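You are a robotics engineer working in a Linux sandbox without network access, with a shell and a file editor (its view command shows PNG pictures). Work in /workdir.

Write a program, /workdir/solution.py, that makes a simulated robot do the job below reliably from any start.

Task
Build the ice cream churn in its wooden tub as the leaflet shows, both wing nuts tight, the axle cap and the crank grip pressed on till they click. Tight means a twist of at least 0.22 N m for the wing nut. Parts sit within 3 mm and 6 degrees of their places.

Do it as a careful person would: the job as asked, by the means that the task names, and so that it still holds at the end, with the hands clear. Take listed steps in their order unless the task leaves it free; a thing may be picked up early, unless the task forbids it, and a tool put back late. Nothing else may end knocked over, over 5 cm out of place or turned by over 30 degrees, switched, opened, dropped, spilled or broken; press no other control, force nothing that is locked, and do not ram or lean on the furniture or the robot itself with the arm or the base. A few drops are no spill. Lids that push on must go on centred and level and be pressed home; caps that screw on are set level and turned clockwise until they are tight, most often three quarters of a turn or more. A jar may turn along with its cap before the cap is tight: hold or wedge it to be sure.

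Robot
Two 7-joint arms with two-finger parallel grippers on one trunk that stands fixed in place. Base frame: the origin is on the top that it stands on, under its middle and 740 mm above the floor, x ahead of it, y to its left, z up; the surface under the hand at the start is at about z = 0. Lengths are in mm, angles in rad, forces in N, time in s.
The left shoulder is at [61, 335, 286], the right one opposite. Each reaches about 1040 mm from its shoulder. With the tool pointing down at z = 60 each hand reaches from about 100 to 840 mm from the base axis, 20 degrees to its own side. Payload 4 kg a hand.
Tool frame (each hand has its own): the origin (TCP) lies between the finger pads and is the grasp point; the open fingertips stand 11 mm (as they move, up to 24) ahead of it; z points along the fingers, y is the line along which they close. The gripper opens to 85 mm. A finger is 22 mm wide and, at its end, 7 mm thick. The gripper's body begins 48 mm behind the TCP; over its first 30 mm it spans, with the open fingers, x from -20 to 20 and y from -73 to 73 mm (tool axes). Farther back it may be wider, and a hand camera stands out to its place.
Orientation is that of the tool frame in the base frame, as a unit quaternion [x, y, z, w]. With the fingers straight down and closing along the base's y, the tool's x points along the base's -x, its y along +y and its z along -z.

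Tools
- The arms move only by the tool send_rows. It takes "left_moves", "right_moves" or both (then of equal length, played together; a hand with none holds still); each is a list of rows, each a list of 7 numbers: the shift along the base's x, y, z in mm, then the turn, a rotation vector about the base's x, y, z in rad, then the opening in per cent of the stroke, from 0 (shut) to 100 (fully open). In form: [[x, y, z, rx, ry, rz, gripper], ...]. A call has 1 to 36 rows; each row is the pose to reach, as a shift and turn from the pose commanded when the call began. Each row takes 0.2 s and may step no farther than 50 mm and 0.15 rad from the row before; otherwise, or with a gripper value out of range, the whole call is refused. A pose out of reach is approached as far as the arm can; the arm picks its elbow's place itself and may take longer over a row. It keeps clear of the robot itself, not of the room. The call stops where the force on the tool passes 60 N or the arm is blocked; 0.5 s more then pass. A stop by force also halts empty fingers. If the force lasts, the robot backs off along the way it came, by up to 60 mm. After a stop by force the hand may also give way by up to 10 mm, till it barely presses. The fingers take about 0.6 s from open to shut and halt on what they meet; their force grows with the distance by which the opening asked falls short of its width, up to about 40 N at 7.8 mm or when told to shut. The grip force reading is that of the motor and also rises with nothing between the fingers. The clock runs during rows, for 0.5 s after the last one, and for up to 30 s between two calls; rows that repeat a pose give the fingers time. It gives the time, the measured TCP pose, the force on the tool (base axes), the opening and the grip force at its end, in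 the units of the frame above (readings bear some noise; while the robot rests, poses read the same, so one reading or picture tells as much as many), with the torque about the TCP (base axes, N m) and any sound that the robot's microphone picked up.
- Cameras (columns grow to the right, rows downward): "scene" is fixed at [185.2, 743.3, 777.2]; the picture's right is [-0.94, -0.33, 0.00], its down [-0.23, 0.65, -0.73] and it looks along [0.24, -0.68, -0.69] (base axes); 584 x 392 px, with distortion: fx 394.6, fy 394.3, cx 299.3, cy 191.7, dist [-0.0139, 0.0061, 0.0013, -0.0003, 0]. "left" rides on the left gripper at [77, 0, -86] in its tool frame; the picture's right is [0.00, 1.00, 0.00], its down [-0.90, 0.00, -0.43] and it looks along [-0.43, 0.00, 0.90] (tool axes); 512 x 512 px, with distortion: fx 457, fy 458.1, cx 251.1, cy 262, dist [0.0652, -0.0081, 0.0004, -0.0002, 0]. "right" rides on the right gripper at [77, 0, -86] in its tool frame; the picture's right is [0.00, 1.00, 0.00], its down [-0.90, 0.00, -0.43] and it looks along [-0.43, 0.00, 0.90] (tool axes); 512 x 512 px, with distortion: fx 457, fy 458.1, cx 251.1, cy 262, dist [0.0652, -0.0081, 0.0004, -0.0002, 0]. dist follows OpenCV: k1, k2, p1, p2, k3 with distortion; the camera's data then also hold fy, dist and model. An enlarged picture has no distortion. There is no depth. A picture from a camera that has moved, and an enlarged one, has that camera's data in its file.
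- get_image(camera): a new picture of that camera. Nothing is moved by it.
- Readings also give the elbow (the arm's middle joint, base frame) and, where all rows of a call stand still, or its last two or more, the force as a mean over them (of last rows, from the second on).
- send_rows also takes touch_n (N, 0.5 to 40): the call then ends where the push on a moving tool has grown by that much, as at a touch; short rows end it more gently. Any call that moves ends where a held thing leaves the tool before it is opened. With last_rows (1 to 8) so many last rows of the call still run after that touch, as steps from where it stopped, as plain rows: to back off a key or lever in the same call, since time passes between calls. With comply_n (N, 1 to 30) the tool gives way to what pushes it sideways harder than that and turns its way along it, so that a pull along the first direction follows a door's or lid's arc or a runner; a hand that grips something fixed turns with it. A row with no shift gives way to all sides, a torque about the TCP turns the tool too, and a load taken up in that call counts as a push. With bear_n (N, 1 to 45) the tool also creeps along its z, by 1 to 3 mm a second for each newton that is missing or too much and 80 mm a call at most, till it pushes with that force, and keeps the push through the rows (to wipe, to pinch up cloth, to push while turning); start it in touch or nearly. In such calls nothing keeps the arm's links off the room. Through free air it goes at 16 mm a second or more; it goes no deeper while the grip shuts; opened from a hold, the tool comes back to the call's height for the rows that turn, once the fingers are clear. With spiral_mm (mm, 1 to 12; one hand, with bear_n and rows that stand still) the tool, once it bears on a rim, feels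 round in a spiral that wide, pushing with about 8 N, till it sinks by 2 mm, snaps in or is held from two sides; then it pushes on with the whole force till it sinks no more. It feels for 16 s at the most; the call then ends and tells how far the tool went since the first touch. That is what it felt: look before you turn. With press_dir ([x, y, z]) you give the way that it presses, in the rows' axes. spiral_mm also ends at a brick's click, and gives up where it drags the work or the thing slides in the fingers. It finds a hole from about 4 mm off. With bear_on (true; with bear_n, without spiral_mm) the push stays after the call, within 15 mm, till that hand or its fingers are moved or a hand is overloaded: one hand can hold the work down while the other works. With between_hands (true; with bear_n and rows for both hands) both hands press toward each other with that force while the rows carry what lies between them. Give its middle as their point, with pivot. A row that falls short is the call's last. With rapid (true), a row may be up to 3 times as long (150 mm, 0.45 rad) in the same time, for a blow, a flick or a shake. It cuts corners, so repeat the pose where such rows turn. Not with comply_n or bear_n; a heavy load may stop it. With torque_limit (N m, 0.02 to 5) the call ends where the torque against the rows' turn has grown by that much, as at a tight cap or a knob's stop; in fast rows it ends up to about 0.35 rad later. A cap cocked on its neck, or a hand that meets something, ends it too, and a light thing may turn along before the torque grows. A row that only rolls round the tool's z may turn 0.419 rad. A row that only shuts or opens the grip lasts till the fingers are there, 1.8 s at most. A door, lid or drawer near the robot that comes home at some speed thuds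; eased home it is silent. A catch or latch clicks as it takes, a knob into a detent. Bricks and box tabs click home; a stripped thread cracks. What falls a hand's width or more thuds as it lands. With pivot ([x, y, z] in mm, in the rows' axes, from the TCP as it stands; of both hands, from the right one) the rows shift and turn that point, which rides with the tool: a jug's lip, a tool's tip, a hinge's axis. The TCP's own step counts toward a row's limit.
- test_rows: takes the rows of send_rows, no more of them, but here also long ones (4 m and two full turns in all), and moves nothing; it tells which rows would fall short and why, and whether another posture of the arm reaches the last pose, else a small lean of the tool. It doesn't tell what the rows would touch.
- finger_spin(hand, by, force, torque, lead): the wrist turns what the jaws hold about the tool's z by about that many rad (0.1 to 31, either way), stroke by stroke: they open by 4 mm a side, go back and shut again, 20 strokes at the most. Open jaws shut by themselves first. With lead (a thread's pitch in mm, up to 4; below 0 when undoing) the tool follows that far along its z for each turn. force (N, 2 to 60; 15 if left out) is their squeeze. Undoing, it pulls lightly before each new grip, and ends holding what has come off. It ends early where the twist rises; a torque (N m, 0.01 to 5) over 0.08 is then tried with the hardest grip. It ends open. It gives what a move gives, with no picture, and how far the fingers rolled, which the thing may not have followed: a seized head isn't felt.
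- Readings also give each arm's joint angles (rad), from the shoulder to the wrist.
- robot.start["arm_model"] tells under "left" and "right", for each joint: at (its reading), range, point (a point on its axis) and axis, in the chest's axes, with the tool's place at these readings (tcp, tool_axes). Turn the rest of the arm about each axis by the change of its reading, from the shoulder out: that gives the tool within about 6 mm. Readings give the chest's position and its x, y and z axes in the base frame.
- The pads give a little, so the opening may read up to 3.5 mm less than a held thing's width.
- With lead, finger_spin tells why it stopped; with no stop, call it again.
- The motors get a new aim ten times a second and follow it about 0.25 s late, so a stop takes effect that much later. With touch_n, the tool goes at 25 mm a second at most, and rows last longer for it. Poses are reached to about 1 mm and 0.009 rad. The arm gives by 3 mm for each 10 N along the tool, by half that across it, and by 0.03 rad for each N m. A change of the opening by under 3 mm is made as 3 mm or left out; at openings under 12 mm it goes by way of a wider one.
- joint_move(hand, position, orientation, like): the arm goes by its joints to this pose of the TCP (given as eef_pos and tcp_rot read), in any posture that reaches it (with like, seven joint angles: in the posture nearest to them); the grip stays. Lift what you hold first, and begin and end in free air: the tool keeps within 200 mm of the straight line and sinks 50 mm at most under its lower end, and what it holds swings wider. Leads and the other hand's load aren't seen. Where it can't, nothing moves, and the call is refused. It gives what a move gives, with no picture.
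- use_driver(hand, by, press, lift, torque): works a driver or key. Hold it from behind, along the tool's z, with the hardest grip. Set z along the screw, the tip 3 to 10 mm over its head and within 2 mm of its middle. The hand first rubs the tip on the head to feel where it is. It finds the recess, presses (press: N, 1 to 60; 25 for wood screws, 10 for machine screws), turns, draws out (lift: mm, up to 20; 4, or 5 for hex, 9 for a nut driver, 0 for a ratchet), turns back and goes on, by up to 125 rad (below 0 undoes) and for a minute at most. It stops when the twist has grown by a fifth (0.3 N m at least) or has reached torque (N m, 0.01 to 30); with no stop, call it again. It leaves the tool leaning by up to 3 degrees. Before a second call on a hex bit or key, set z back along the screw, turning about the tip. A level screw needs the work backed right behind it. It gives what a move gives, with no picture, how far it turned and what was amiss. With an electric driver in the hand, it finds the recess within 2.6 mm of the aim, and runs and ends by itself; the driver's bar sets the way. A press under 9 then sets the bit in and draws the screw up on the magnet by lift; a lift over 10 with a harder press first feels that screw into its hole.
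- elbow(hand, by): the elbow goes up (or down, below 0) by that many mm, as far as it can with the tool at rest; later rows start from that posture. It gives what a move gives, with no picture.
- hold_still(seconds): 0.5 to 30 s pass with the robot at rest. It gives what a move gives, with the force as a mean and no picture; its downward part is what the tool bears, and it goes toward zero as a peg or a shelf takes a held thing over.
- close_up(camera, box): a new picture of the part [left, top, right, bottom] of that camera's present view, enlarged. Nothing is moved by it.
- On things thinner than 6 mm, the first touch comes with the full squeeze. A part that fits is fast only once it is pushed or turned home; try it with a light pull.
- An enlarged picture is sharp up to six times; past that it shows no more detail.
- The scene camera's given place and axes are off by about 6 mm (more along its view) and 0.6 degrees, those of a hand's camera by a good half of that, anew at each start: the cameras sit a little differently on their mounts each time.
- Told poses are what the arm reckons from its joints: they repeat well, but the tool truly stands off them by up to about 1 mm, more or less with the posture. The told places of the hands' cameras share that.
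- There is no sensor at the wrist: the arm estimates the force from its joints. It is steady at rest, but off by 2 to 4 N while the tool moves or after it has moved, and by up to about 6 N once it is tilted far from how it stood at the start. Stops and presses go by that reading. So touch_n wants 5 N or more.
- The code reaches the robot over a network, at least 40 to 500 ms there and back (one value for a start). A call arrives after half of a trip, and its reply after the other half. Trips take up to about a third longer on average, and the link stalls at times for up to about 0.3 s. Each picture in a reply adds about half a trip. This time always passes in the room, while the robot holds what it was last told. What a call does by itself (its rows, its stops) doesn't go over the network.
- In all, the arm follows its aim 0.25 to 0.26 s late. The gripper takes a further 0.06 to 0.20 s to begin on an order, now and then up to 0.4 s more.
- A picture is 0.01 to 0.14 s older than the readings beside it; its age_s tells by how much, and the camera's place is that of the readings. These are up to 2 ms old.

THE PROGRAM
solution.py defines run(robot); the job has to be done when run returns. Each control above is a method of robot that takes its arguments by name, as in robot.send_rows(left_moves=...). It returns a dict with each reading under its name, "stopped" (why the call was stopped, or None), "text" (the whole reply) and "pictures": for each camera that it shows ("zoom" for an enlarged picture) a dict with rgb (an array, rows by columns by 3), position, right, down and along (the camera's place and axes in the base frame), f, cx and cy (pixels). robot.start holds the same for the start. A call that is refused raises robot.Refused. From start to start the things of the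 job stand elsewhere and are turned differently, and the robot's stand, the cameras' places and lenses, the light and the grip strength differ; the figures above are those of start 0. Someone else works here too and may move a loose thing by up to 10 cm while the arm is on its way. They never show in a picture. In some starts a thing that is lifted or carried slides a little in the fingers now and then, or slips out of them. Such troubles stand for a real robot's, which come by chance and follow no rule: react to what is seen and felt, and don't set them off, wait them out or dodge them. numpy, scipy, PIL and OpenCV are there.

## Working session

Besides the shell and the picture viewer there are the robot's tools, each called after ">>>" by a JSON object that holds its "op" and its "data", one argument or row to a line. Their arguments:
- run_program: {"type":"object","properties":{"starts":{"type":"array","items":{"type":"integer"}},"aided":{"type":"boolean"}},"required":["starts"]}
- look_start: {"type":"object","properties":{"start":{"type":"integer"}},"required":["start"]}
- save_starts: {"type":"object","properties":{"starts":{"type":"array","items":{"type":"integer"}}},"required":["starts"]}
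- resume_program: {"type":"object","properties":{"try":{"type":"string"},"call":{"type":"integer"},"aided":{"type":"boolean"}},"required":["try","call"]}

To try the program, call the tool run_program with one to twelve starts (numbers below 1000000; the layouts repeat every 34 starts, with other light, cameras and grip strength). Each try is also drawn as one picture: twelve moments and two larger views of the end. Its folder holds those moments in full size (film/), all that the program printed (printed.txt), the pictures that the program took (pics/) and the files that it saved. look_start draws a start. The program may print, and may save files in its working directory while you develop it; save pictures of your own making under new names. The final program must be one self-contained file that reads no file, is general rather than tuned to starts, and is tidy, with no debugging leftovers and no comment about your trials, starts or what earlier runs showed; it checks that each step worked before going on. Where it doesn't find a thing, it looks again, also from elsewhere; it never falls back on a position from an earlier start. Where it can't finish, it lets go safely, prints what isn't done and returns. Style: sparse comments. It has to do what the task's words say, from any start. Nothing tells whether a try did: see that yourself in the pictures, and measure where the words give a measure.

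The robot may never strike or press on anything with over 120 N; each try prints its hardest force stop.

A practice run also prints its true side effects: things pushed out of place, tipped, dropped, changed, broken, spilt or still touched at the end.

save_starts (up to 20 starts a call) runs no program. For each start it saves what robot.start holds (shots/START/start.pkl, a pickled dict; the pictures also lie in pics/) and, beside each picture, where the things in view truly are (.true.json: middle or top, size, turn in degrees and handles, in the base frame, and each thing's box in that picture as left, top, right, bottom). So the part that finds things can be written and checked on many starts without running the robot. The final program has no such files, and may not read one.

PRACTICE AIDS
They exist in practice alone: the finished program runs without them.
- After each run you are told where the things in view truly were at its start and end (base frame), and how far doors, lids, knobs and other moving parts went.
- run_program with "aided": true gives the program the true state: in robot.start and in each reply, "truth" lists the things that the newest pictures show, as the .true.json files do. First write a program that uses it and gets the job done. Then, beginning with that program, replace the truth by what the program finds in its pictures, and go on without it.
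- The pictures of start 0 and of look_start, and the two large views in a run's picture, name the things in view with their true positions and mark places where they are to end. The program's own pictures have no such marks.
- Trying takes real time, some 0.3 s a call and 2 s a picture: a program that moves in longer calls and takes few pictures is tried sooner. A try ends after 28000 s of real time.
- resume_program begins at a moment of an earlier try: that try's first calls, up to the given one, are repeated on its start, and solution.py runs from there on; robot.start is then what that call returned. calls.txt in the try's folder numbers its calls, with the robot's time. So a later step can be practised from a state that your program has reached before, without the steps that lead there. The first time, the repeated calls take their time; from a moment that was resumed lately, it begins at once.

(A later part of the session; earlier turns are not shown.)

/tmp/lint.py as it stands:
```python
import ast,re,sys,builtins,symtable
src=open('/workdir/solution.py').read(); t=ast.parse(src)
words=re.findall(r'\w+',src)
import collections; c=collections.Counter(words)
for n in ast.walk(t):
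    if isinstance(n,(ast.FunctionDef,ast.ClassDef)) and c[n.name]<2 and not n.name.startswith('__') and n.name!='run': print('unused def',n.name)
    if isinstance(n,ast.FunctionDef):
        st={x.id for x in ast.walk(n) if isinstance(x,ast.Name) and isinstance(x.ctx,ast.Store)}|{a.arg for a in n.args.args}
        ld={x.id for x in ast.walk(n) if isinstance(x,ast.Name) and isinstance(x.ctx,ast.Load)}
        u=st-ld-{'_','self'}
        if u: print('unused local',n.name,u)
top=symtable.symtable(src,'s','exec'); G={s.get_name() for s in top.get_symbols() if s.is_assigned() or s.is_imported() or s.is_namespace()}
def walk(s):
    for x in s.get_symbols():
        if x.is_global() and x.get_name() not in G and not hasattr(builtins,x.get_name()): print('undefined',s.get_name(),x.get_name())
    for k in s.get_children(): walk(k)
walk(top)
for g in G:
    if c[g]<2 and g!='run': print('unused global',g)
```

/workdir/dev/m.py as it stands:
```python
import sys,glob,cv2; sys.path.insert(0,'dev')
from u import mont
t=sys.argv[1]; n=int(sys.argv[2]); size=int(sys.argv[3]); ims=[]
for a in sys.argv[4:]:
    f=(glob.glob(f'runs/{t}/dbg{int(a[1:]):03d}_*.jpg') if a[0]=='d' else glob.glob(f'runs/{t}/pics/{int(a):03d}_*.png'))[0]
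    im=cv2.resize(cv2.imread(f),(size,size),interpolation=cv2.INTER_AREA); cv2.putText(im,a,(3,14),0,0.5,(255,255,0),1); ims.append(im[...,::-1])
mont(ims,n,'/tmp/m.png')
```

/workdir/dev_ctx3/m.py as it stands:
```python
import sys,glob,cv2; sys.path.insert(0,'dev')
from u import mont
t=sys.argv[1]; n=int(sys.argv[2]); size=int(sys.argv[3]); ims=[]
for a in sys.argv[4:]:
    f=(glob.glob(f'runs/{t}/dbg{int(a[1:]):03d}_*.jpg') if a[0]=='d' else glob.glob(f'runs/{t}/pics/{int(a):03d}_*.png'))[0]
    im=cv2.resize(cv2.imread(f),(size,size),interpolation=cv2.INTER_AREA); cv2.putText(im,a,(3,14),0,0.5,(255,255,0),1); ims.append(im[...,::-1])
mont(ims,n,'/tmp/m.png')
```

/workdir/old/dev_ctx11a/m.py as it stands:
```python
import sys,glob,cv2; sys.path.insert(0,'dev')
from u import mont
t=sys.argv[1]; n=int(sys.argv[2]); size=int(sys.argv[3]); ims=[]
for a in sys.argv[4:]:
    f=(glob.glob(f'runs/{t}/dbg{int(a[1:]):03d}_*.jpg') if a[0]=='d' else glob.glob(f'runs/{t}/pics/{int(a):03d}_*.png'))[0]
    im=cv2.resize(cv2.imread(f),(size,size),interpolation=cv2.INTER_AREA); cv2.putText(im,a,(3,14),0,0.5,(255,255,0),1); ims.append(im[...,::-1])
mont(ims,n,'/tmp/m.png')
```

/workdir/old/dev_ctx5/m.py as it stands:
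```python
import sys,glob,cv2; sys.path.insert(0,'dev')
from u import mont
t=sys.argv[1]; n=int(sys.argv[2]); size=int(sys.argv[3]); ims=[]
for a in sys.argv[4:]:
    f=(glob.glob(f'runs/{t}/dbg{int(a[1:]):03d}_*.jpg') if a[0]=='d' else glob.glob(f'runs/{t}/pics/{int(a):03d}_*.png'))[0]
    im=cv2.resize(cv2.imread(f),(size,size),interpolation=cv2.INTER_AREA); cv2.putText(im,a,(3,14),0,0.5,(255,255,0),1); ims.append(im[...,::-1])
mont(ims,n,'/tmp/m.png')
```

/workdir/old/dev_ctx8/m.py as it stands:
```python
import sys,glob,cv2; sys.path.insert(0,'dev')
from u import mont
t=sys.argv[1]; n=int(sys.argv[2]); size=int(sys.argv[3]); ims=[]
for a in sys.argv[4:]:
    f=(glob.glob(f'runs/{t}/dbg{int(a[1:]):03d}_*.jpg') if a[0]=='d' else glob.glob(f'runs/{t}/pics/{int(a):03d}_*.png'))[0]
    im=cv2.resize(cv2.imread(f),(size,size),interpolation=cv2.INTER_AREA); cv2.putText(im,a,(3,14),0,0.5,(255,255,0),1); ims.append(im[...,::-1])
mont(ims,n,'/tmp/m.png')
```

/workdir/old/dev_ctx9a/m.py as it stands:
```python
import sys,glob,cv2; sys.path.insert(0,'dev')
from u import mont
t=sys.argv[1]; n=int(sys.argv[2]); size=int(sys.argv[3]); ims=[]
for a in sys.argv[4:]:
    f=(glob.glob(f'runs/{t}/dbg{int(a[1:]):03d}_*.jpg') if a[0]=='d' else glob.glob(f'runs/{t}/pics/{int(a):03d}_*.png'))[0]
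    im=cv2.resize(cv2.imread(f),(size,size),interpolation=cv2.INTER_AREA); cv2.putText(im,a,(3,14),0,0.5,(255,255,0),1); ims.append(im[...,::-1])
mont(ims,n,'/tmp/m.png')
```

>>> {"op": "run_program", "data": {
  "starts": [148,149,150,151,152,153,154,155,156,157,158,159]
}}

```text
start 148: the program ran to its end; ended at 1640 s after 728 calls; force stops 0; side effects: none; picture: runs/061_start148/film.png
truly, at the start (base frame, mm): freezer block middle [182.0, 297.0, 66.0], turned -102.0 degrees; freezer block middle [447.0, 187.0, 66.0], turned 108.0 degrees; cream can middle [27.0, 161.0, 64.0], turned -3.0 degrees; churn paddle middle [361.0, -290.0, 86.0], turned -88.0 degrees; clear churn cover middle [285.0, 523.0, 11.0], turned 71.0 degrees; churn bridge middle [260.0, -185.0, 26.0], turned -3.0 degrees; brass bush middle [349.0, 306.0, 9.0], turned 123.0 degrees; small gear middle [481.0, 441.0, 5.0], turned 74.0 degrees; large gear middle [170.0, -337.0, 11.0], turned 12.0 degrees; crank arm middle [463.0, 65.0, 15.0], turned -69.0 degrees; wing nut middle [381.0, 215.0, 9.0], turned 162.0 degrees; wing nut middle [93.0, -38.0, 9.0], turned 55.0 degrees; axle cap middle [435.0, -17.0, 8.0], turned 159.0 degrees; wooden crank grip middle [125.0, -104.0, 12.0], turned 1.0 degrees; leaflet middle [628.0, 76.0, 133.0], turned -90.0 degrees; churn tub middle [245.0, 100.0, 90.0], turned -90.0 degrees
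truly, at the end (base frame, mm): freezer block middle [180.0, 99.0, 78.0], turned -90.0 degrees; freezer block middle [312.0, 100.0, 78.0], turned 90.0 degrees; cream can middle [245.0, 101.0, 76.0], turned -48.0 degrees; churn paddle middle [245.0, 100.0, 102.0], turned -30.0 degrees; clear churn cover middle [245.0, 100.0, 145.0], turned -7.0 degrees; churn bridge middle [246.0, 100.0, 186.0], turned -90.0 degrees; brass bush middle [349.0, 306.0, 9.0], turned 123.0 degrees; small gear middle [481.0, 441.0, 5.0], turned 74.0 degrees; large gear middle [170.0, -337.0, 11.0], turned 12.0 degrees; crank arm middle [463.0, 65.0, 15.0], turned -69.0 degrees; wing nut middle [245.0, -12.0, 179.0], turned -164.0 degrees; wing nut middle [357.0, -98.0, 9.0], turned -177.0 degrees; wooden crank grip middle [125.0, -112.0, 12.0], turned -78.0 degrees
Trouble: [445s] the bridge left the fingers.
Trouble: [794s] the wing nut is not where it was.
Trouble: [848s] the wing nut is not where it was.
Trouble: [904s] the wing nut is not where it was.
Trouble: [959s] the wing nut needs another grasp.
Trouble: [971s] the wing nut is not where it was.
Trouble: [1026s] the wing nut is not where it was.
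Trouble: [1078s] the wing nut is not where it was.
Trouble: [1138s] the wing nut is not where it was.
Trouble: [1201s] the wing nut is not where it was.
Trouble: [1254s] the wing nut needs another grasp.
Trouble: [1266s] the wing nut is not where it was.
Trouble: [1324s] the wing nut is not where it was.
Trouble: [1386s] the wing nut is not where it was.
Trouble: [1446s] the wing nut is not where it was.
Trouble: [1630s] the wing nut could not be built in.
gave up ['the wing nut', 'the bush']

start 149: the program ran to its end; ended at 1394 s after 783 calls; force stops 0; side effects: none; picture: runs/061_start149/film.png
truly, at the start (base frame, mm): freezer block middle [326.0, 18.0, 66.0], turned -122.0 degrees; freezer block middle [172.0, 156.0, 66.0], turned -125.0 degrees; cream can middle [513.0, -142.0, 64.0], turned -147.0 degrees; churn paddle middle [194.0, -364.0, 86.0], turned -156.0 degrees; clear churn cover middle [67.0, 111.0, 11.0], turned 68.0 degrees; churn bridge middle [658.0, -345.0, 26.0], turned 124.0 degrees; brass bush middle [129.0, -68.0, 9.0], turned -15.0 degrees; small gear middle [171.0, -157.0, 5.0], turned -167.0 degrees; large gear middle [591.0, -514.0, 11.0], turned 2.0 degrees; crank arm middle [485.0, -444.0, 15.0], turned -152.0 degrees; wing nut middle [352.0, -550.0, 9.0], turned -164.0 degrees; axle cap middle [719.0, -220.0, 8.0], turned -21.0 degrees; wooden crank grip middle [451.0, -340.0, 12.0], turned 128.0 degrees; leaflet middle [641.0, 47.0, 133.0], turned -45.0 degrees; churn tub middle [350.0, -216.0, 90.0], turned -45.0 degrees
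truly, at the end (base frame, mm): freezer block middle [397.0, -168.0, 78.0], turned 134.0 degrees; freezer block middle [303.0, -260.0, 78.0], turned 134.0 degrees; cream can middle [350.0, -215.0, 76.0], turned -116.0 degrees; churn paddle middle [350.0, -215.0, 102.0], turned 133.0 degrees; clear churn cover middle [350.0, -214.0, 145.0], turned -24.0 degrees; churn bridge middle [350.0, -214.0, 185.0], turned -46.0 degrees; small gear middle [350.0, -215.0, 183.0], turned 134.0 degrees; large gear middle [384.0, -249.0, 189.0], turned -134.0 degrees; crank arm middle [403.0, -269.0, 206.0], turned -46.0 degrees; wing nut middle [428.0, -295.0, 179.0], turned 86.0 degrees; wing nut middle [271.0, -135.0, 179.0], turned -64.0 degrees; axle cap middle [384.0, -249.0, 209.0], turned -66.0 degrees; wooden crank grip middle [427.0, -294.0, 219.0], turned -51.0 degrees
done

start 150: the program ran to its end; ended at 1289 s after 769 calls; force stops 0; side effects: none; picture: runs/061_start150/film.png
truly, at the start (base frame, mm): freezer block middle [486.0, 94.0, 66.0], turned 79.0 degrees; freezer block middle [546.0, 111.0, 66.0], turned -122.0 degrees; cream can middle [335.0, 208.0, 64.0], turned 179.0 degrees; churn paddle middle [178.0, -172.0, 86.0], turned 92.0 degrees; clear churn cover middle [458.0, 296.0, 11.0], turned -81.0 degrees; churn bridge middle [557.0, -305.0, 26.0], turned 105.0 degrees; brass bush middle [228.0, 247.0, 9.0], turned 94.0 degrees; small gear middle [178.0, 154.0, 5.0], turned 174.0 degrees; large gear middle [357.0, -215.0, 11.0], turned -24.0 degrees; crank arm middle [562.0, -23.0, 15.0], turned 165.0 degrees; wing nut middle [488.0, 413.0, 9.0], turned -149.0 degrees; wing nut middle [173.0, -21.0, 9.0], turned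 161.0 degrees; axle cap middle [471.0, -222.0, 8.0], turned -90.0 degrees; wooden crank grip middle [487.0, -138.0, 12.0], turned 51.0 degrees; churn tub middle [345.0, 0.0, 90.0], turned -90.0 degrees; leaflet middle [737.0, 44.0, 133.0], turned -91.0 degrees
truly, at the end (base frame, mm): freezer block middle [412.0, 0.0, 78.0], turned 90.0 degrees; freezer block middle [280.0, 0.0, 78.0], turned -90.0 degrees; cream can middle [346.0, 0.0, 76.0], turned 149.0 degrees; churn paddle middle [347.0, 0.0, 102.0], turned 87.0 degrees; clear churn cover middle [347.0, 1.0, 145.0], turned -127.0 degrees; churn bridge middle [346.0, 0.0, 185.0], turned -90.0 degrees; brass bush middle [347.0, 1.0, 169.0], turned 68.0 degrees; small gear middle [347.0, 1.0, 183.0], turned 90.0 degrees; large gear middle [347.0, -49.0, 189.0], turned -179.0 degrees; crank arm middle [346.0, -76.0, 206.0], turned -91.0 degrees; wing nut middle [346.0, -112.0, 179.0], turned -158.0 degrees; axle cap middle [346.0, -49.0, 209.0], turned -165.0 degrees; wooden crank grip middle [345.0, -112.0, 219.0], turned -157.0 degrees
done

start 151: the program ran to its end; ended at 1578 s after 833 calls; force stops 0; side effects: none; picture: runs/061_start151/film.png
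truly, at the start (base frame, mm): freezer block middle [334.0, 161.0, 66.0], turned -116.0 degrees; freezer block middle [348.0, 65.0, 66.0], turned -32.0 degrees; cream can middle [277.0, 266.0, 64.0], turned 159.0 degrees; churn paddle middle [359.0, -20.0, 86.0], turned -97.0 degrees; clear churn cover middle [439.0, 505.0, 11.0], turned 179.0 degrees; churn bridge middle [338.0, -227.0, 26.0], turned -102.0 degrees; brass bush middle [385.0, 227.0, 9.0], turned -135.0 degrees; small gear middle [326.0, 452.0, 5.0], turned 151.0 degrees; large gear middle [143.0, -166.0, 11.0], turned 40.0 degrees; crank arm middle [453.0, -189.0, 15.0], turned 129.0 degrees; wing nut middle [58.0, 201.0, 9.0], turned 91.0 degrees; wing nut middle [185.0, -239.0, 9.0], turned -6.0 degrees; axle cap middle [260.0, -116.0, 8.0], turned -5.0 degrees; wooden crank grip middle [207.0, -310.0, 12.0], turned 150.0 degrees; leaflet middle [560.0, 152.0, 133.0], turned -89.0 degrees; churn tub middle [195.0, 50.0, 90.0], turned -90.0 degrees
truly, at the end (base frame, mm): freezer block middle [262.0, 50.0, 78.0], turned -90.0 degrees; freezer block middle [129.0, 50.0, 78.0], turned -89.0 degrees; cream can middle [195.0, 50.0, 76.0], turned -166.0 degrees; churn paddle middle [196.0, 51.0, 102.0], turned -87.0 degrees; clear churn cover middle [196.0, 51.0, 145.0], turned 150.0 degrees; churn bridge middle [195.0, 51.0, 185.0], turned -90.0 degrees; brass bush middle [196.0, 51.0, 169.0], turned -112.0 degrees; small gear middle [195.0, 51.0, 183.0], turned -90.0 degrees; large gear middle [196.0, 2.0, 189.0], turned -89.0 degrees; crank arm middle [195.0, -26.0, 206.0], turned -92.0 degrees; wing nut middle [195.0, 162.0, 179.0], turned -26.0 degrees; wing nut middle [195.0, -62.0,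 179.0], turned -178.0 degrees; axle cap middle [195.0, 2.0, 209.0], turned -51.0 degrees; wooden crank grip middle [194.0, -61.0, 219.0], turned -110.0 degrees
Trouble: [278s] the cream can is not where it was.
done

start 152: the program ran to its end; ended at 1440 s after 855 calls; force stops 0; side effects: none; picture: runs/061_start152/film.png
truly, at the start (base frame, mm): freezer block middle [387.0, -36.0, 66.0], turned -128.0 degrees; freezer block middle [501.0, -39.0, 66.0], turned 72.0 degrees; cream can middle [542.0, -142.0, 64.0], turned 9.0 degrees; churn paddle middle [345.0, -402.0, 86.0], turned -58.0 degrees; clear churn cover middle [327.0, 93.0, 11.0], turned -135.0 degrees; churn bridge middle [473.0, -550.0, 26.0], turned -76.0 degrees; brass bush middle [508.0, 237.0, 9.0], turned -154.0 degrees; small gear middle [209.0, -121.0, 5.0], turned 172.0 degrees; crank arm middle [515.0, -290.0, 15.0], turned 71.0 degrees; wing nut middle [528.0, 34.0, 9.0], turned 13.0 degrees; wing nut middle [150.0, -365.0, 9.0], turned -55.0 degrees; axle cap middle [213.0, -259.0, 8.0], turned 68.0 degrees; wooden crank grip middle [209.0, -499.0, 12.0], turned -137.0 degrees; churn tub middle [345.0, -200.0, 90.0], turned -90.0 degrees
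truly, at the end (base frame, mm): freezer block middle [279.0, -199.0, 78.0], turned -90.0 degrees; freezer block middle [410.0, -200.0, 78.0], turned 89.0 degrees; cream can middle [344.0, -200.0, 76.0], turned -41.0 degrees; churn paddle middle [345.0, -200.0, 102.0], turned -87.0 degrees; clear churn cover middle [345.0, -200.0, 145.0], turned 164.0 degrees; churn bridge middle [344.0, -199.0, 185.0], turned -91.0 degrees; brass bush middle [345.0, -200.0, 169.0], turned -158.0 degrees; small gear middle [345.0, -200.0, 183.0], turned 177.0 degrees; large gear middle [344.0, -248.0, 189.0], turned 179.0 degrees; crank arm middle [343.0, -276.0, 206.0], turned -92.0 degrees; wing nut middle [344.0, -312.0, 179.0], turned 78.0 degrees; wing nut middle [346.0, -88.0, 179.0], turned 21.0 degrees; axle cap middle [344.0, -248.0, 209.0], turned 84.0 degrees; wooden crank grip middle [342.0, -311.0, 219.0], turned 174.0 degrees
Trouble: [224s] the cream can left the fingers.
Trouble: [1001s] the large gear is not where it was.
done

start 153: the program ran to its end; ended at 1598 s after 899 calls; force stops 0; side effects: none; picture: runs/061_start153/film.png
truly, at the start (base frame, mm): freezer block middle [317.0, 245.0, 66.0], turned -97.0 degrees; freezer block middle [178.0, 85.0, 66.0], turned 131.0 degrees; cream can middle [530.0, -337.0, 64.0], turned 167.0 degrees; churn paddle middle [671.0, 161.0, 86.0], turned 89.0 degrees; clear churn cover middle [481.0, 129.0, 11.0], turned -121.0 degrees; churn bridge middle [916.0, 67.0, 26.0], turned 28.0 degrees; brass bush middle [273.0, -62.0, 9.0], turned -83.0 degrees; small gear middle [547.0, -210.0, 5.0], turned 56.0 degrees; large gear middle [985.0, -88.0, 11.0], turned 39.0 degrees; crank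 arm middle [872.0, -74.0, 15.0], turned -88.0 degrees; wing nut middle [650.0, 77.0, 9.0], turned 27.0 degrees; wing nut middle [723.0, -211.0, 9.0], turned -121.0 degrees; axle cap middle [668.0, -224.0, 8.0], turned -52.0 degrees; wooden crank grip middle [744.0, -338.0, 12.0], turned -116.0 degrees; leaflet middle [619.0, 335.0, 133.0], turned 0.0 degrees; churn tub middle [600.0, -55.0, 90.0], turned 0.0 degrees
truly, at the end (base frame, mm): freezer block middle [575.0, 4.0, 78.0], turned -180.0 degrees; freezer block middle [576.0, -130.0, 78.0], turned 0.0 degrees; cream can middle [576.0, -63.0, 76.0], turned -177.0 degrees; churn paddle middle [576.0, -63.0, 102.0], turned 0.0 degrees; clear churn cover middle [575.0, -62.0, 145.0], turned -90.0 degrees; churn bridge middle [575.0, -63.0, 185.0], turned 0.0 degrees; brass bush middle [575.0, -62.0, 169.0], turned -112.0 degrees; small gear middle [575.0, -63.0, 183.0], turned -2.0 degrees; large gear middle [624.0, -63.0, 189.0], turned 92.0 degrees; crank arm middle [651.0, -63.0, 206.0], turned -1.0 degrees; wing nut middle [463.0, -64.0, 179.0], turned 113.0 degrees; wing nut middle [687.0, -62.0, 179.0], turned -74.0 degrees; axle cap middle [623.0, -63.0, 209.0], turned -67.0 degrees; wooden crank grip middle [687.0, -64.0, 219.0], turned -22.0 degrees
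Trouble: [1142s] the large gear is not where it was.
done

start 154: the program ran to its end; ended at 1867 s after 957 calls; force stops 0; side effects: none; picture: runs/061_start154/film.png
truly, at the start (base frame, mm): freezer block middle [343.0, 186.0, 66.0], turned 106.0 degrees; freezer block middle [509.0, 243.0, 66.0], turned 24.0 degrees; cream can middle [326.0, 86.0, 64.0], turned 83.0 degrees; churn paddle middle [767.0, -67.0, 86.0], turned -151.0 degrees; clear churn cover middle [175.0, -53.0, 11.0], turned -59.0 degrees; churn bridge middle [919.0, 96.0, 26.0], turned 166.0 degrees; brass bush middle [278.0, -148.0, 9.0], turned -163.0 degrees; small gear middle [165.0, 321.0, 5.0], turned 41.0 degrees; large gear middle [954.0, -108.0, 11.0], turned 12.0 degrees; crank arm middle [711.0, 110.0, 15.0], turned 88.0 degrees; wing nut middle [477.0, -139.0, 9.0], turned 54.0 degrees; wing nut middle [738.0, -231.0, 9.0], turned 152.0 degrees; axle cap middle [661.0, 188.0, 8.0], turned 129.0 degrees; wooden crank grip middle [576.0, -223.0, 12.0], turned -29.0 degrees; churn tub middle [550.0, -5.0, 90.0], turned 0.0 degrees; leaflet middle [570.0, 397.0, 133.0], turned 3.0 degrees
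truly, at the end (base frame, mm): freezer block middle [549.0, -73.0, 78.0], turned 179.0 degrees; freezer block middle [552.0, 58.0, 78.0], turned -2.0 degrees; cream can middle [549.0, -8.0, 76.0], turned 144.0 degrees; churn paddle middle [550.0, -7.0, 102.0], turned -178.0 degrees; clear churn cover middle [549.0, -7.0, 145.0], turned -31.0 degrees; churn bridge middle [550.0, -7.0, 185.0], turned -1.0 degrees; small gear middle [549.0, -8.0, 183.0], turned 2.0 degrees; large gear middle [599.0, -8.0, 189.0], turned 90.0 degrees; crank arm middle [627.0, -8.0, 207.0], turned -2.0 degrees; wing nut middle [438.0, -4.0, 179.0], turned 118.0 degrees; wing nut middle [662.0, -10.0, 179.0], turned -78.0 degrees; axle cap middle [599.0, -8.0, 209.0], turned 83.0 degrees; wooden crank grip middle [662.0, -10.0, 219.0], turned 129.0 degrees
Trouble: [518s] the bridge left the fingers.
Trouble: [1391s] the large gear needs another grasp.
done

start 155: the program ran to its end; ended at 1736 s after 863 calls; force stops 0; side effects: none; picture: runs/061_start155/film.png
truly, at the start (base frame, mm): freezer block middle [453.0, 121.0, 66.0], turned -14.0 degrees; freezer block middle [234.0, 163.0, 66.0], turned -1.0 degrees; cream can middle [420.0, -185.0, 64.0], turned 106.0 degrees; churn paddle middle [659.0, -189.0, 86.0], turned -171.0 degrees; clear churn cover middle [350.0, 9.0, 11.0], turned -9.0 degrees; churn bridge middle [843.0, 150.0, 26.0], turned -174.0 degrees; brass bush middle [378.0, 123.0, 9.0], turned 144.0 degrees; small gear middle [202.0, -37.0, 5.0], turned -151.0 degrees; large gear middle [732.0, 15.0, 11.0], turned -2.0 degrees; crank arm middle [582.0, 193.0, 15.0], turned 71.0 degrees; wing nut middle [424.0, 202.0, 9.0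], turned 121.0 degrees; wing nut middle [876.0, -121.0, 9.0], turned -64.0 degrees; axle cap middle [677.0, 222.0, 8.0], turned 58.0 degrees; wooden crank grip middle [836.0, -20.0, 12.0], turned 36.0 degrees; leaflet middle [550.0, 399.0, 133.0], turned 0.0 degrees; churn tub middle [550.0, -5.0, 90.0], turned 0.0 degrees
truly, at the end (base frame, mm): freezer block middle [551.0, 60.0, 78.0], turned -1.0 degrees; freezer block middle [550.0, -71.0, 78.0], turned 0.0 degrees; cream can middle [551.0, -5.0, 76.0], turned 78.0 degrees; churn paddle middle [551.0, -4.0, 102.0], turned 179.0 degrees; clear churn cover middle [550.0, -4.0, 145.0], turned -23.0 degrees; churn bridge middle [551.0, -4.0, 185.0], turned 0.0 degrees; brass bush middle [550.0, -4.0, 169.0], turned 158.0 degrees; small gear middle [551.0, -5.0, 183.0], turned -180.0 degrees; large gear middle [600.0, -4.0, 189.0], turned -179.0 degrees; crank arm middle [627.0, -5.0, 207.0], turned -1.0 degrees; wing nut middle [662.0, -5.0, 179.0], turned 115.0 degrees; wing nut middle [438.0, -5.0, 179.0], turned -70.0 degrees; axle cap middle [599.0, -4.0, 209.0], turned 42.0 degrees; wooden crank grip middle [663.0, -5.0, 219.0], turned -58.0 degrees
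Trouble: [467s] the bridge left the fingers.
Trouble: [618s] the wing nut is not where it was.
done

start 156: the program ran to its end; ended at 1878 s after 1094 calls; force stops 0; side effects: none; picture: runs/061_start156/film.png
truly, at the start (base frame, mm): freezer block middle [725.0, -128.0, 66.0], turned -109.0 degrees; freezer block middle [604.0, -184.0, 66.0], turned 61.0 degrees; cream can middle [824.0, -188.0, 64.0], turned -109.0 degrees; churn paddle middle [298.0, -66.0, 86.0], turned -163.0 degrees; clear churn cover middle [993.0, 90.0, 11.0], turned 28.0 degrees; churn bridge middle [352.0, -198.0, 26.0], turned -176.0 degrees; brass bush middle [782.0, -17.0, 9.0], turned 95.0 degrees; small gear middle [718.0, 27.0, 5.0], turned -53.0 degrees; large gear middle [152.0, -74.0, 11.0], turned -3.0 degrees; crank arm middle [601.0, 184.0, 15.0], turned 56.0 degrees; wing nut middle [688.0, 195.0, 9.0], turned -68.0 degrees; wing nut middle [326.0, 173.0, 9.0], turned -51.0 degrees; axle cap middle [235.0, 112.0, 8.0], turned 161.0 degrees; wooden crank grip middle [180.0, 1.0, 12.0], turned -108.0 degrees; leaflet middle [503.0, -391.0, 133.0], turned 178.0 degrees; churn tub middle [550.0, 5.0, 90.0], turned -180.0 degrees
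truly, at the end (base frame, mm): freezer block middle [549.0, -60.0, 78.0], turned -179.0 degrees; freezer block middle [550.0, 71.0, 78.0], turned 0.0 degrees; cream can middle [549.0, 6.0, 76.0], turned -87.0 degrees; churn paddle middle [549.0, 5.0, 102.0], turned -180.0 degrees; clear churn cover middle [550.0, 6.0, 145.0], turned 120.0 degrees; churn bridge middle [550.0, 6.0, 185.0], turned 180.0 degrees; small gear middle [550.0, 5.0, 183.0], turned 174.0 degrees; large gear middle [501.0, 6.0, 189.0], turned -179.0 degrees; crank arm middle [473.0, 7.0, 206.0], turned 179.0 degrees; wing nut middle [437.0, 6.0, 179.0], turned -145.0 degrees; wing nut middle [661.0, 5.0, 179.0], turned 45.0 degrees; axle cap middle [501.0, 7.0, 209.0], turned 130.0 degrees; wooden crank grip middle [438.0, 7.0, 219.0], turned -37.0 degrees
Trouble: [125s] the freezer block left the fingers.
Trouble: [442s] the cream can needs another grasp.
Trouble: [494s] the cream can is not where it was.
Trouble: [1203s] the bush needs another grasp.
Trouble: [1245s] the bush left the fingers.
done

start 157: the program ran to its end; ended at 1508 s after 833 calls; force stops 0; side effects: none; picture: runs/061_start157/film.png
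truly, at the start (base frame, mm): freezer block middle [202.0, 126.0, 66.0], turned 176.0 degrees; freezer block middle [396.0, -135.0, 66.0], turned 125.0 degrees; cream can middle [317.0, 181.0, 64.0], turned -134.0 degrees; churn paddle middle [470.0, -243.0, 86.0], turned 3.0 degrees; clear churn cover middle [514.0, 187.0, 11.0], turned 156.0 degrees; churn bridge middle [339.0, -413.0, 26.0], turned 76.0 degrees; brass bush middle [388.0, 350.0, 9.0], turned 133.0 degrees; small gear middle [491.0, 337.0, 5.0], turned 56.0 degrees; large gear middle [62.0, -457.0, 11.0], turned 120.0 degrees; crank arm middle [206.0, -372.0, 15.0], turned -73.0 degrees; wing nut middle [385.0, 70.0, 9.0], turned -113.0 degrees; wing nut middle [91.0, -128.0, 9.0], turned 108.0 degrees; axle cap middle [452.0, -130.0, 8.0], turned -89.0 degrees; wooden crank grip middle [434.0, -442.0, 12.0], turned -162.0 degrees; leaflet middle [647.0, -107.0, 133.0], turned -91.0 degrees; churn tub middle [245.0, -100.0, 90.0], turned -90.0 degrees
truly, at the end (base frame, mm): freezer block middle [310.0, -101.0, 78.0], turned 89.0 degrees; freezer block middle [178.0, -100.0, 78.0], turned 90.0 degrees; cream can middle [246.0, -100.0, 76.0], turned -165.0 degrees; churn paddle middle [246.0, -100.0, 102.0], turned -93.0 degrees; clear churn cover middle [246.0, -99.0, 145.0], turned -159.0 degrees; churn bridge middle [245.0, -100.0, 185.0], turned -91.0 degrees; small gear middle [246.0, -99.0, 183.0], turned -92.0 degrees; large gear middle [245.0, -149.0, 189.0], turned -90.0 degrees; crank arm middle [244.0, -176.0, 206.0], turned -91.0 degrees; wing nut middle [244.0, -212.0, 179.0], turned -74.0 degrees; wing nut middle [246.0, 12.0, 179.0], turned -171.0 degrees; axle cap middle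 [245.0, -148.0, 209.0], turned -104.0 degrees; wooden crank grip middle [243.0, -212.0, 219.0], turned -154.0 degrees
Trouble: [956s] the bush is not where it was.
done

start 158: the program ran to its end; ended at 1404 s after 795 calls; force stops 0; side effects: none; picture: runs/061_start158/film.png
truly, at the start (base frame, mm): freezer block middle [578.0, 261.0, 66.0], turned 30.0 degrees; freezer block middle [559.0, 187.0, 66.0], turned 110.0 degrees; cream can middle [228.0, 116.0, 64.0], turned 120.0 degrees; clear churn cover middle [380.0, 375.0, 11.0], turned 31.0 degrees; churn bridge middle [628.0, -465.0, 26.0], turned -7.0 degrees; brass bush middle [456.0, 169.0, 9.0], turned 176.0 degrees; small gear middle [354.0, 242.0, 5.0], turned -164.0 degrees; large gear middle [333.0, -361.0, 11.0], turned -1.0 degrees; crank arm middle [456.0, -301.0, 15.0], turned 32.0 degrees; wing nut middle [403.0, 66.0, 9.0], turned -102.0 degrees; wing nut middle [345.0, -424.0, 9.0], turned 161.0 degrees; axle cap middle [147.0, -291.0, 8.0], turned -2.0 degrees; wooden crank grip middle [179.0, -399.0, 12.0], turned -99.0 degrees; churn tub middle [345.0, -100.0, 90.0], turned -90.0 degrees; leaflet middle [747.0, -91.0, 133.0], turned -89.0 degrees
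truly, at the end (base frame, mm): freezer block middle [278.0, -99.0, 78.0], turned -90.0 degrees; freezer block middle [412.0, -100.0, 78.0], turned 90.0 degrees; cream can middle [345.0, -99.0, 76.0], turned 75.0 degrees; churn paddle middle [345.0, -99.0, 102.0], turned 93.0 degrees; clear churn cover middle [346.0, -99.0, 145.0], turned -89.0 degrees; churn bridge middle [345.0, -99.0, 185.0], turned -90.0 degrees; brass bush middle [346.0, -99.0, 169.0], turned 67.0 degrees; small gear middle [345.0, -99.0, 183.0], turned 88.0 degrees; large gear middle [345.0, -147.0, 189.0], turned 180.0 degrees; crank arm middle [344.0, -175.0, 206.0], turned -92.0 degrees; wing nut middle [345.0, 12.0, 179.0], turned -50.0 degrees; wing nut middle [345.0, -212.0, 179.0], turned -84.0 degrees; axle cap middle [345.0, -147.0, 209.0], turned -17.0 degrees; wooden crank grip middle [343.0, -210.0, 219.0], turned -126.0 degrees
done

start 159: the program ran to its end; ended at 1476 s after 833 calls; force stops 0; side effects: none; picture: runs/061_start159/film.png
truly, at the start (base frame, mm): freezer block middle [289.0, 453.0, 66.0], turned 174.0 degrees; freezer block middle [294.0, 369.0, 66.0], turned 137.0 degrees; cream can middle [413.0, 216.0, 64.0], turned -95.0 degrees; churn paddle middle [306.0, -246.0, 86.0], turned -98.0 degrees; clear churn cover middle [407.0, 356.0, 11.0], turned -82.0 degrees; churn bridge middle [565.0, -149.0, 26.0], turned -91.0 degrees; brass bush middle [302.0, 186.0, 9.0], turned 171.0 degrees; small gear middle [508.0, 265.0, 5.0], turned -126.0 degrees; large gear middle [668.0, -269.0, 11.0], turned 31.0 degrees; crank arm middle [84.0, -115.0, 15.0], turned 48.0 degrees; wing nut middle [516.0, 181.0, 9.0], turned -51.0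 degrees; wing nut middle [467.0, -40.0, 9.0], turned 106.0 degrees; axle cap middle [168.0, -289.0, 8.0], turned 3.0 degrees; wooden crank grip middle [472.0, -254.0, 12.0], turned -18.0 degrees; churn tub middle [345.0, 0.0, 90.0], turned -90.0 degrees; leaflet middle [744.0, 77.0, 133.0], turned -86.0 degrees
truly, at the end (base frame, mm): freezer block middle [279.0, -1.0, 78.0], turned 90.0 degrees; freezer block middle [411.0, -1.0, 78.0], turned 90.0 degrees; cream can middle [344.0, -1.0, 76.0], turned -126.0 degrees; churn paddle middle [345.0, -1.0, 102.0], turned -90.0 degrees; clear churn cover middle [345.0, 0.0, 145.0], turned 172.0 degrees; churn bridge middle [345.0, 0.0, 185.0], turned -90.0 degrees; brass bush middle [345.0, -1.0, 169.0], turned 157.0 degrees; small gear middle [344.0, -1.0, 183.0], turned 89.0 degrees; large gear middle [344.0, -49.0, 189.0], turned -89.0 degrees; crank arm middle [343.0, -76.0, 206.0], turned -91.0 degrees; wing nut middle [344.0, -112.0, 179.0], turned 15.0 degrees; wing nut middle [345.0, 112.0, 179.0], turned -135.0 degrees; axle cap middle [344.0, -48.0, 209.0], turned 63.0 degrees; wooden crank grip middle [343.0, -112.0, 219.0], turned -128.0 degrees
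Trouble: [633s] the wing nut is not where it was.
done
```

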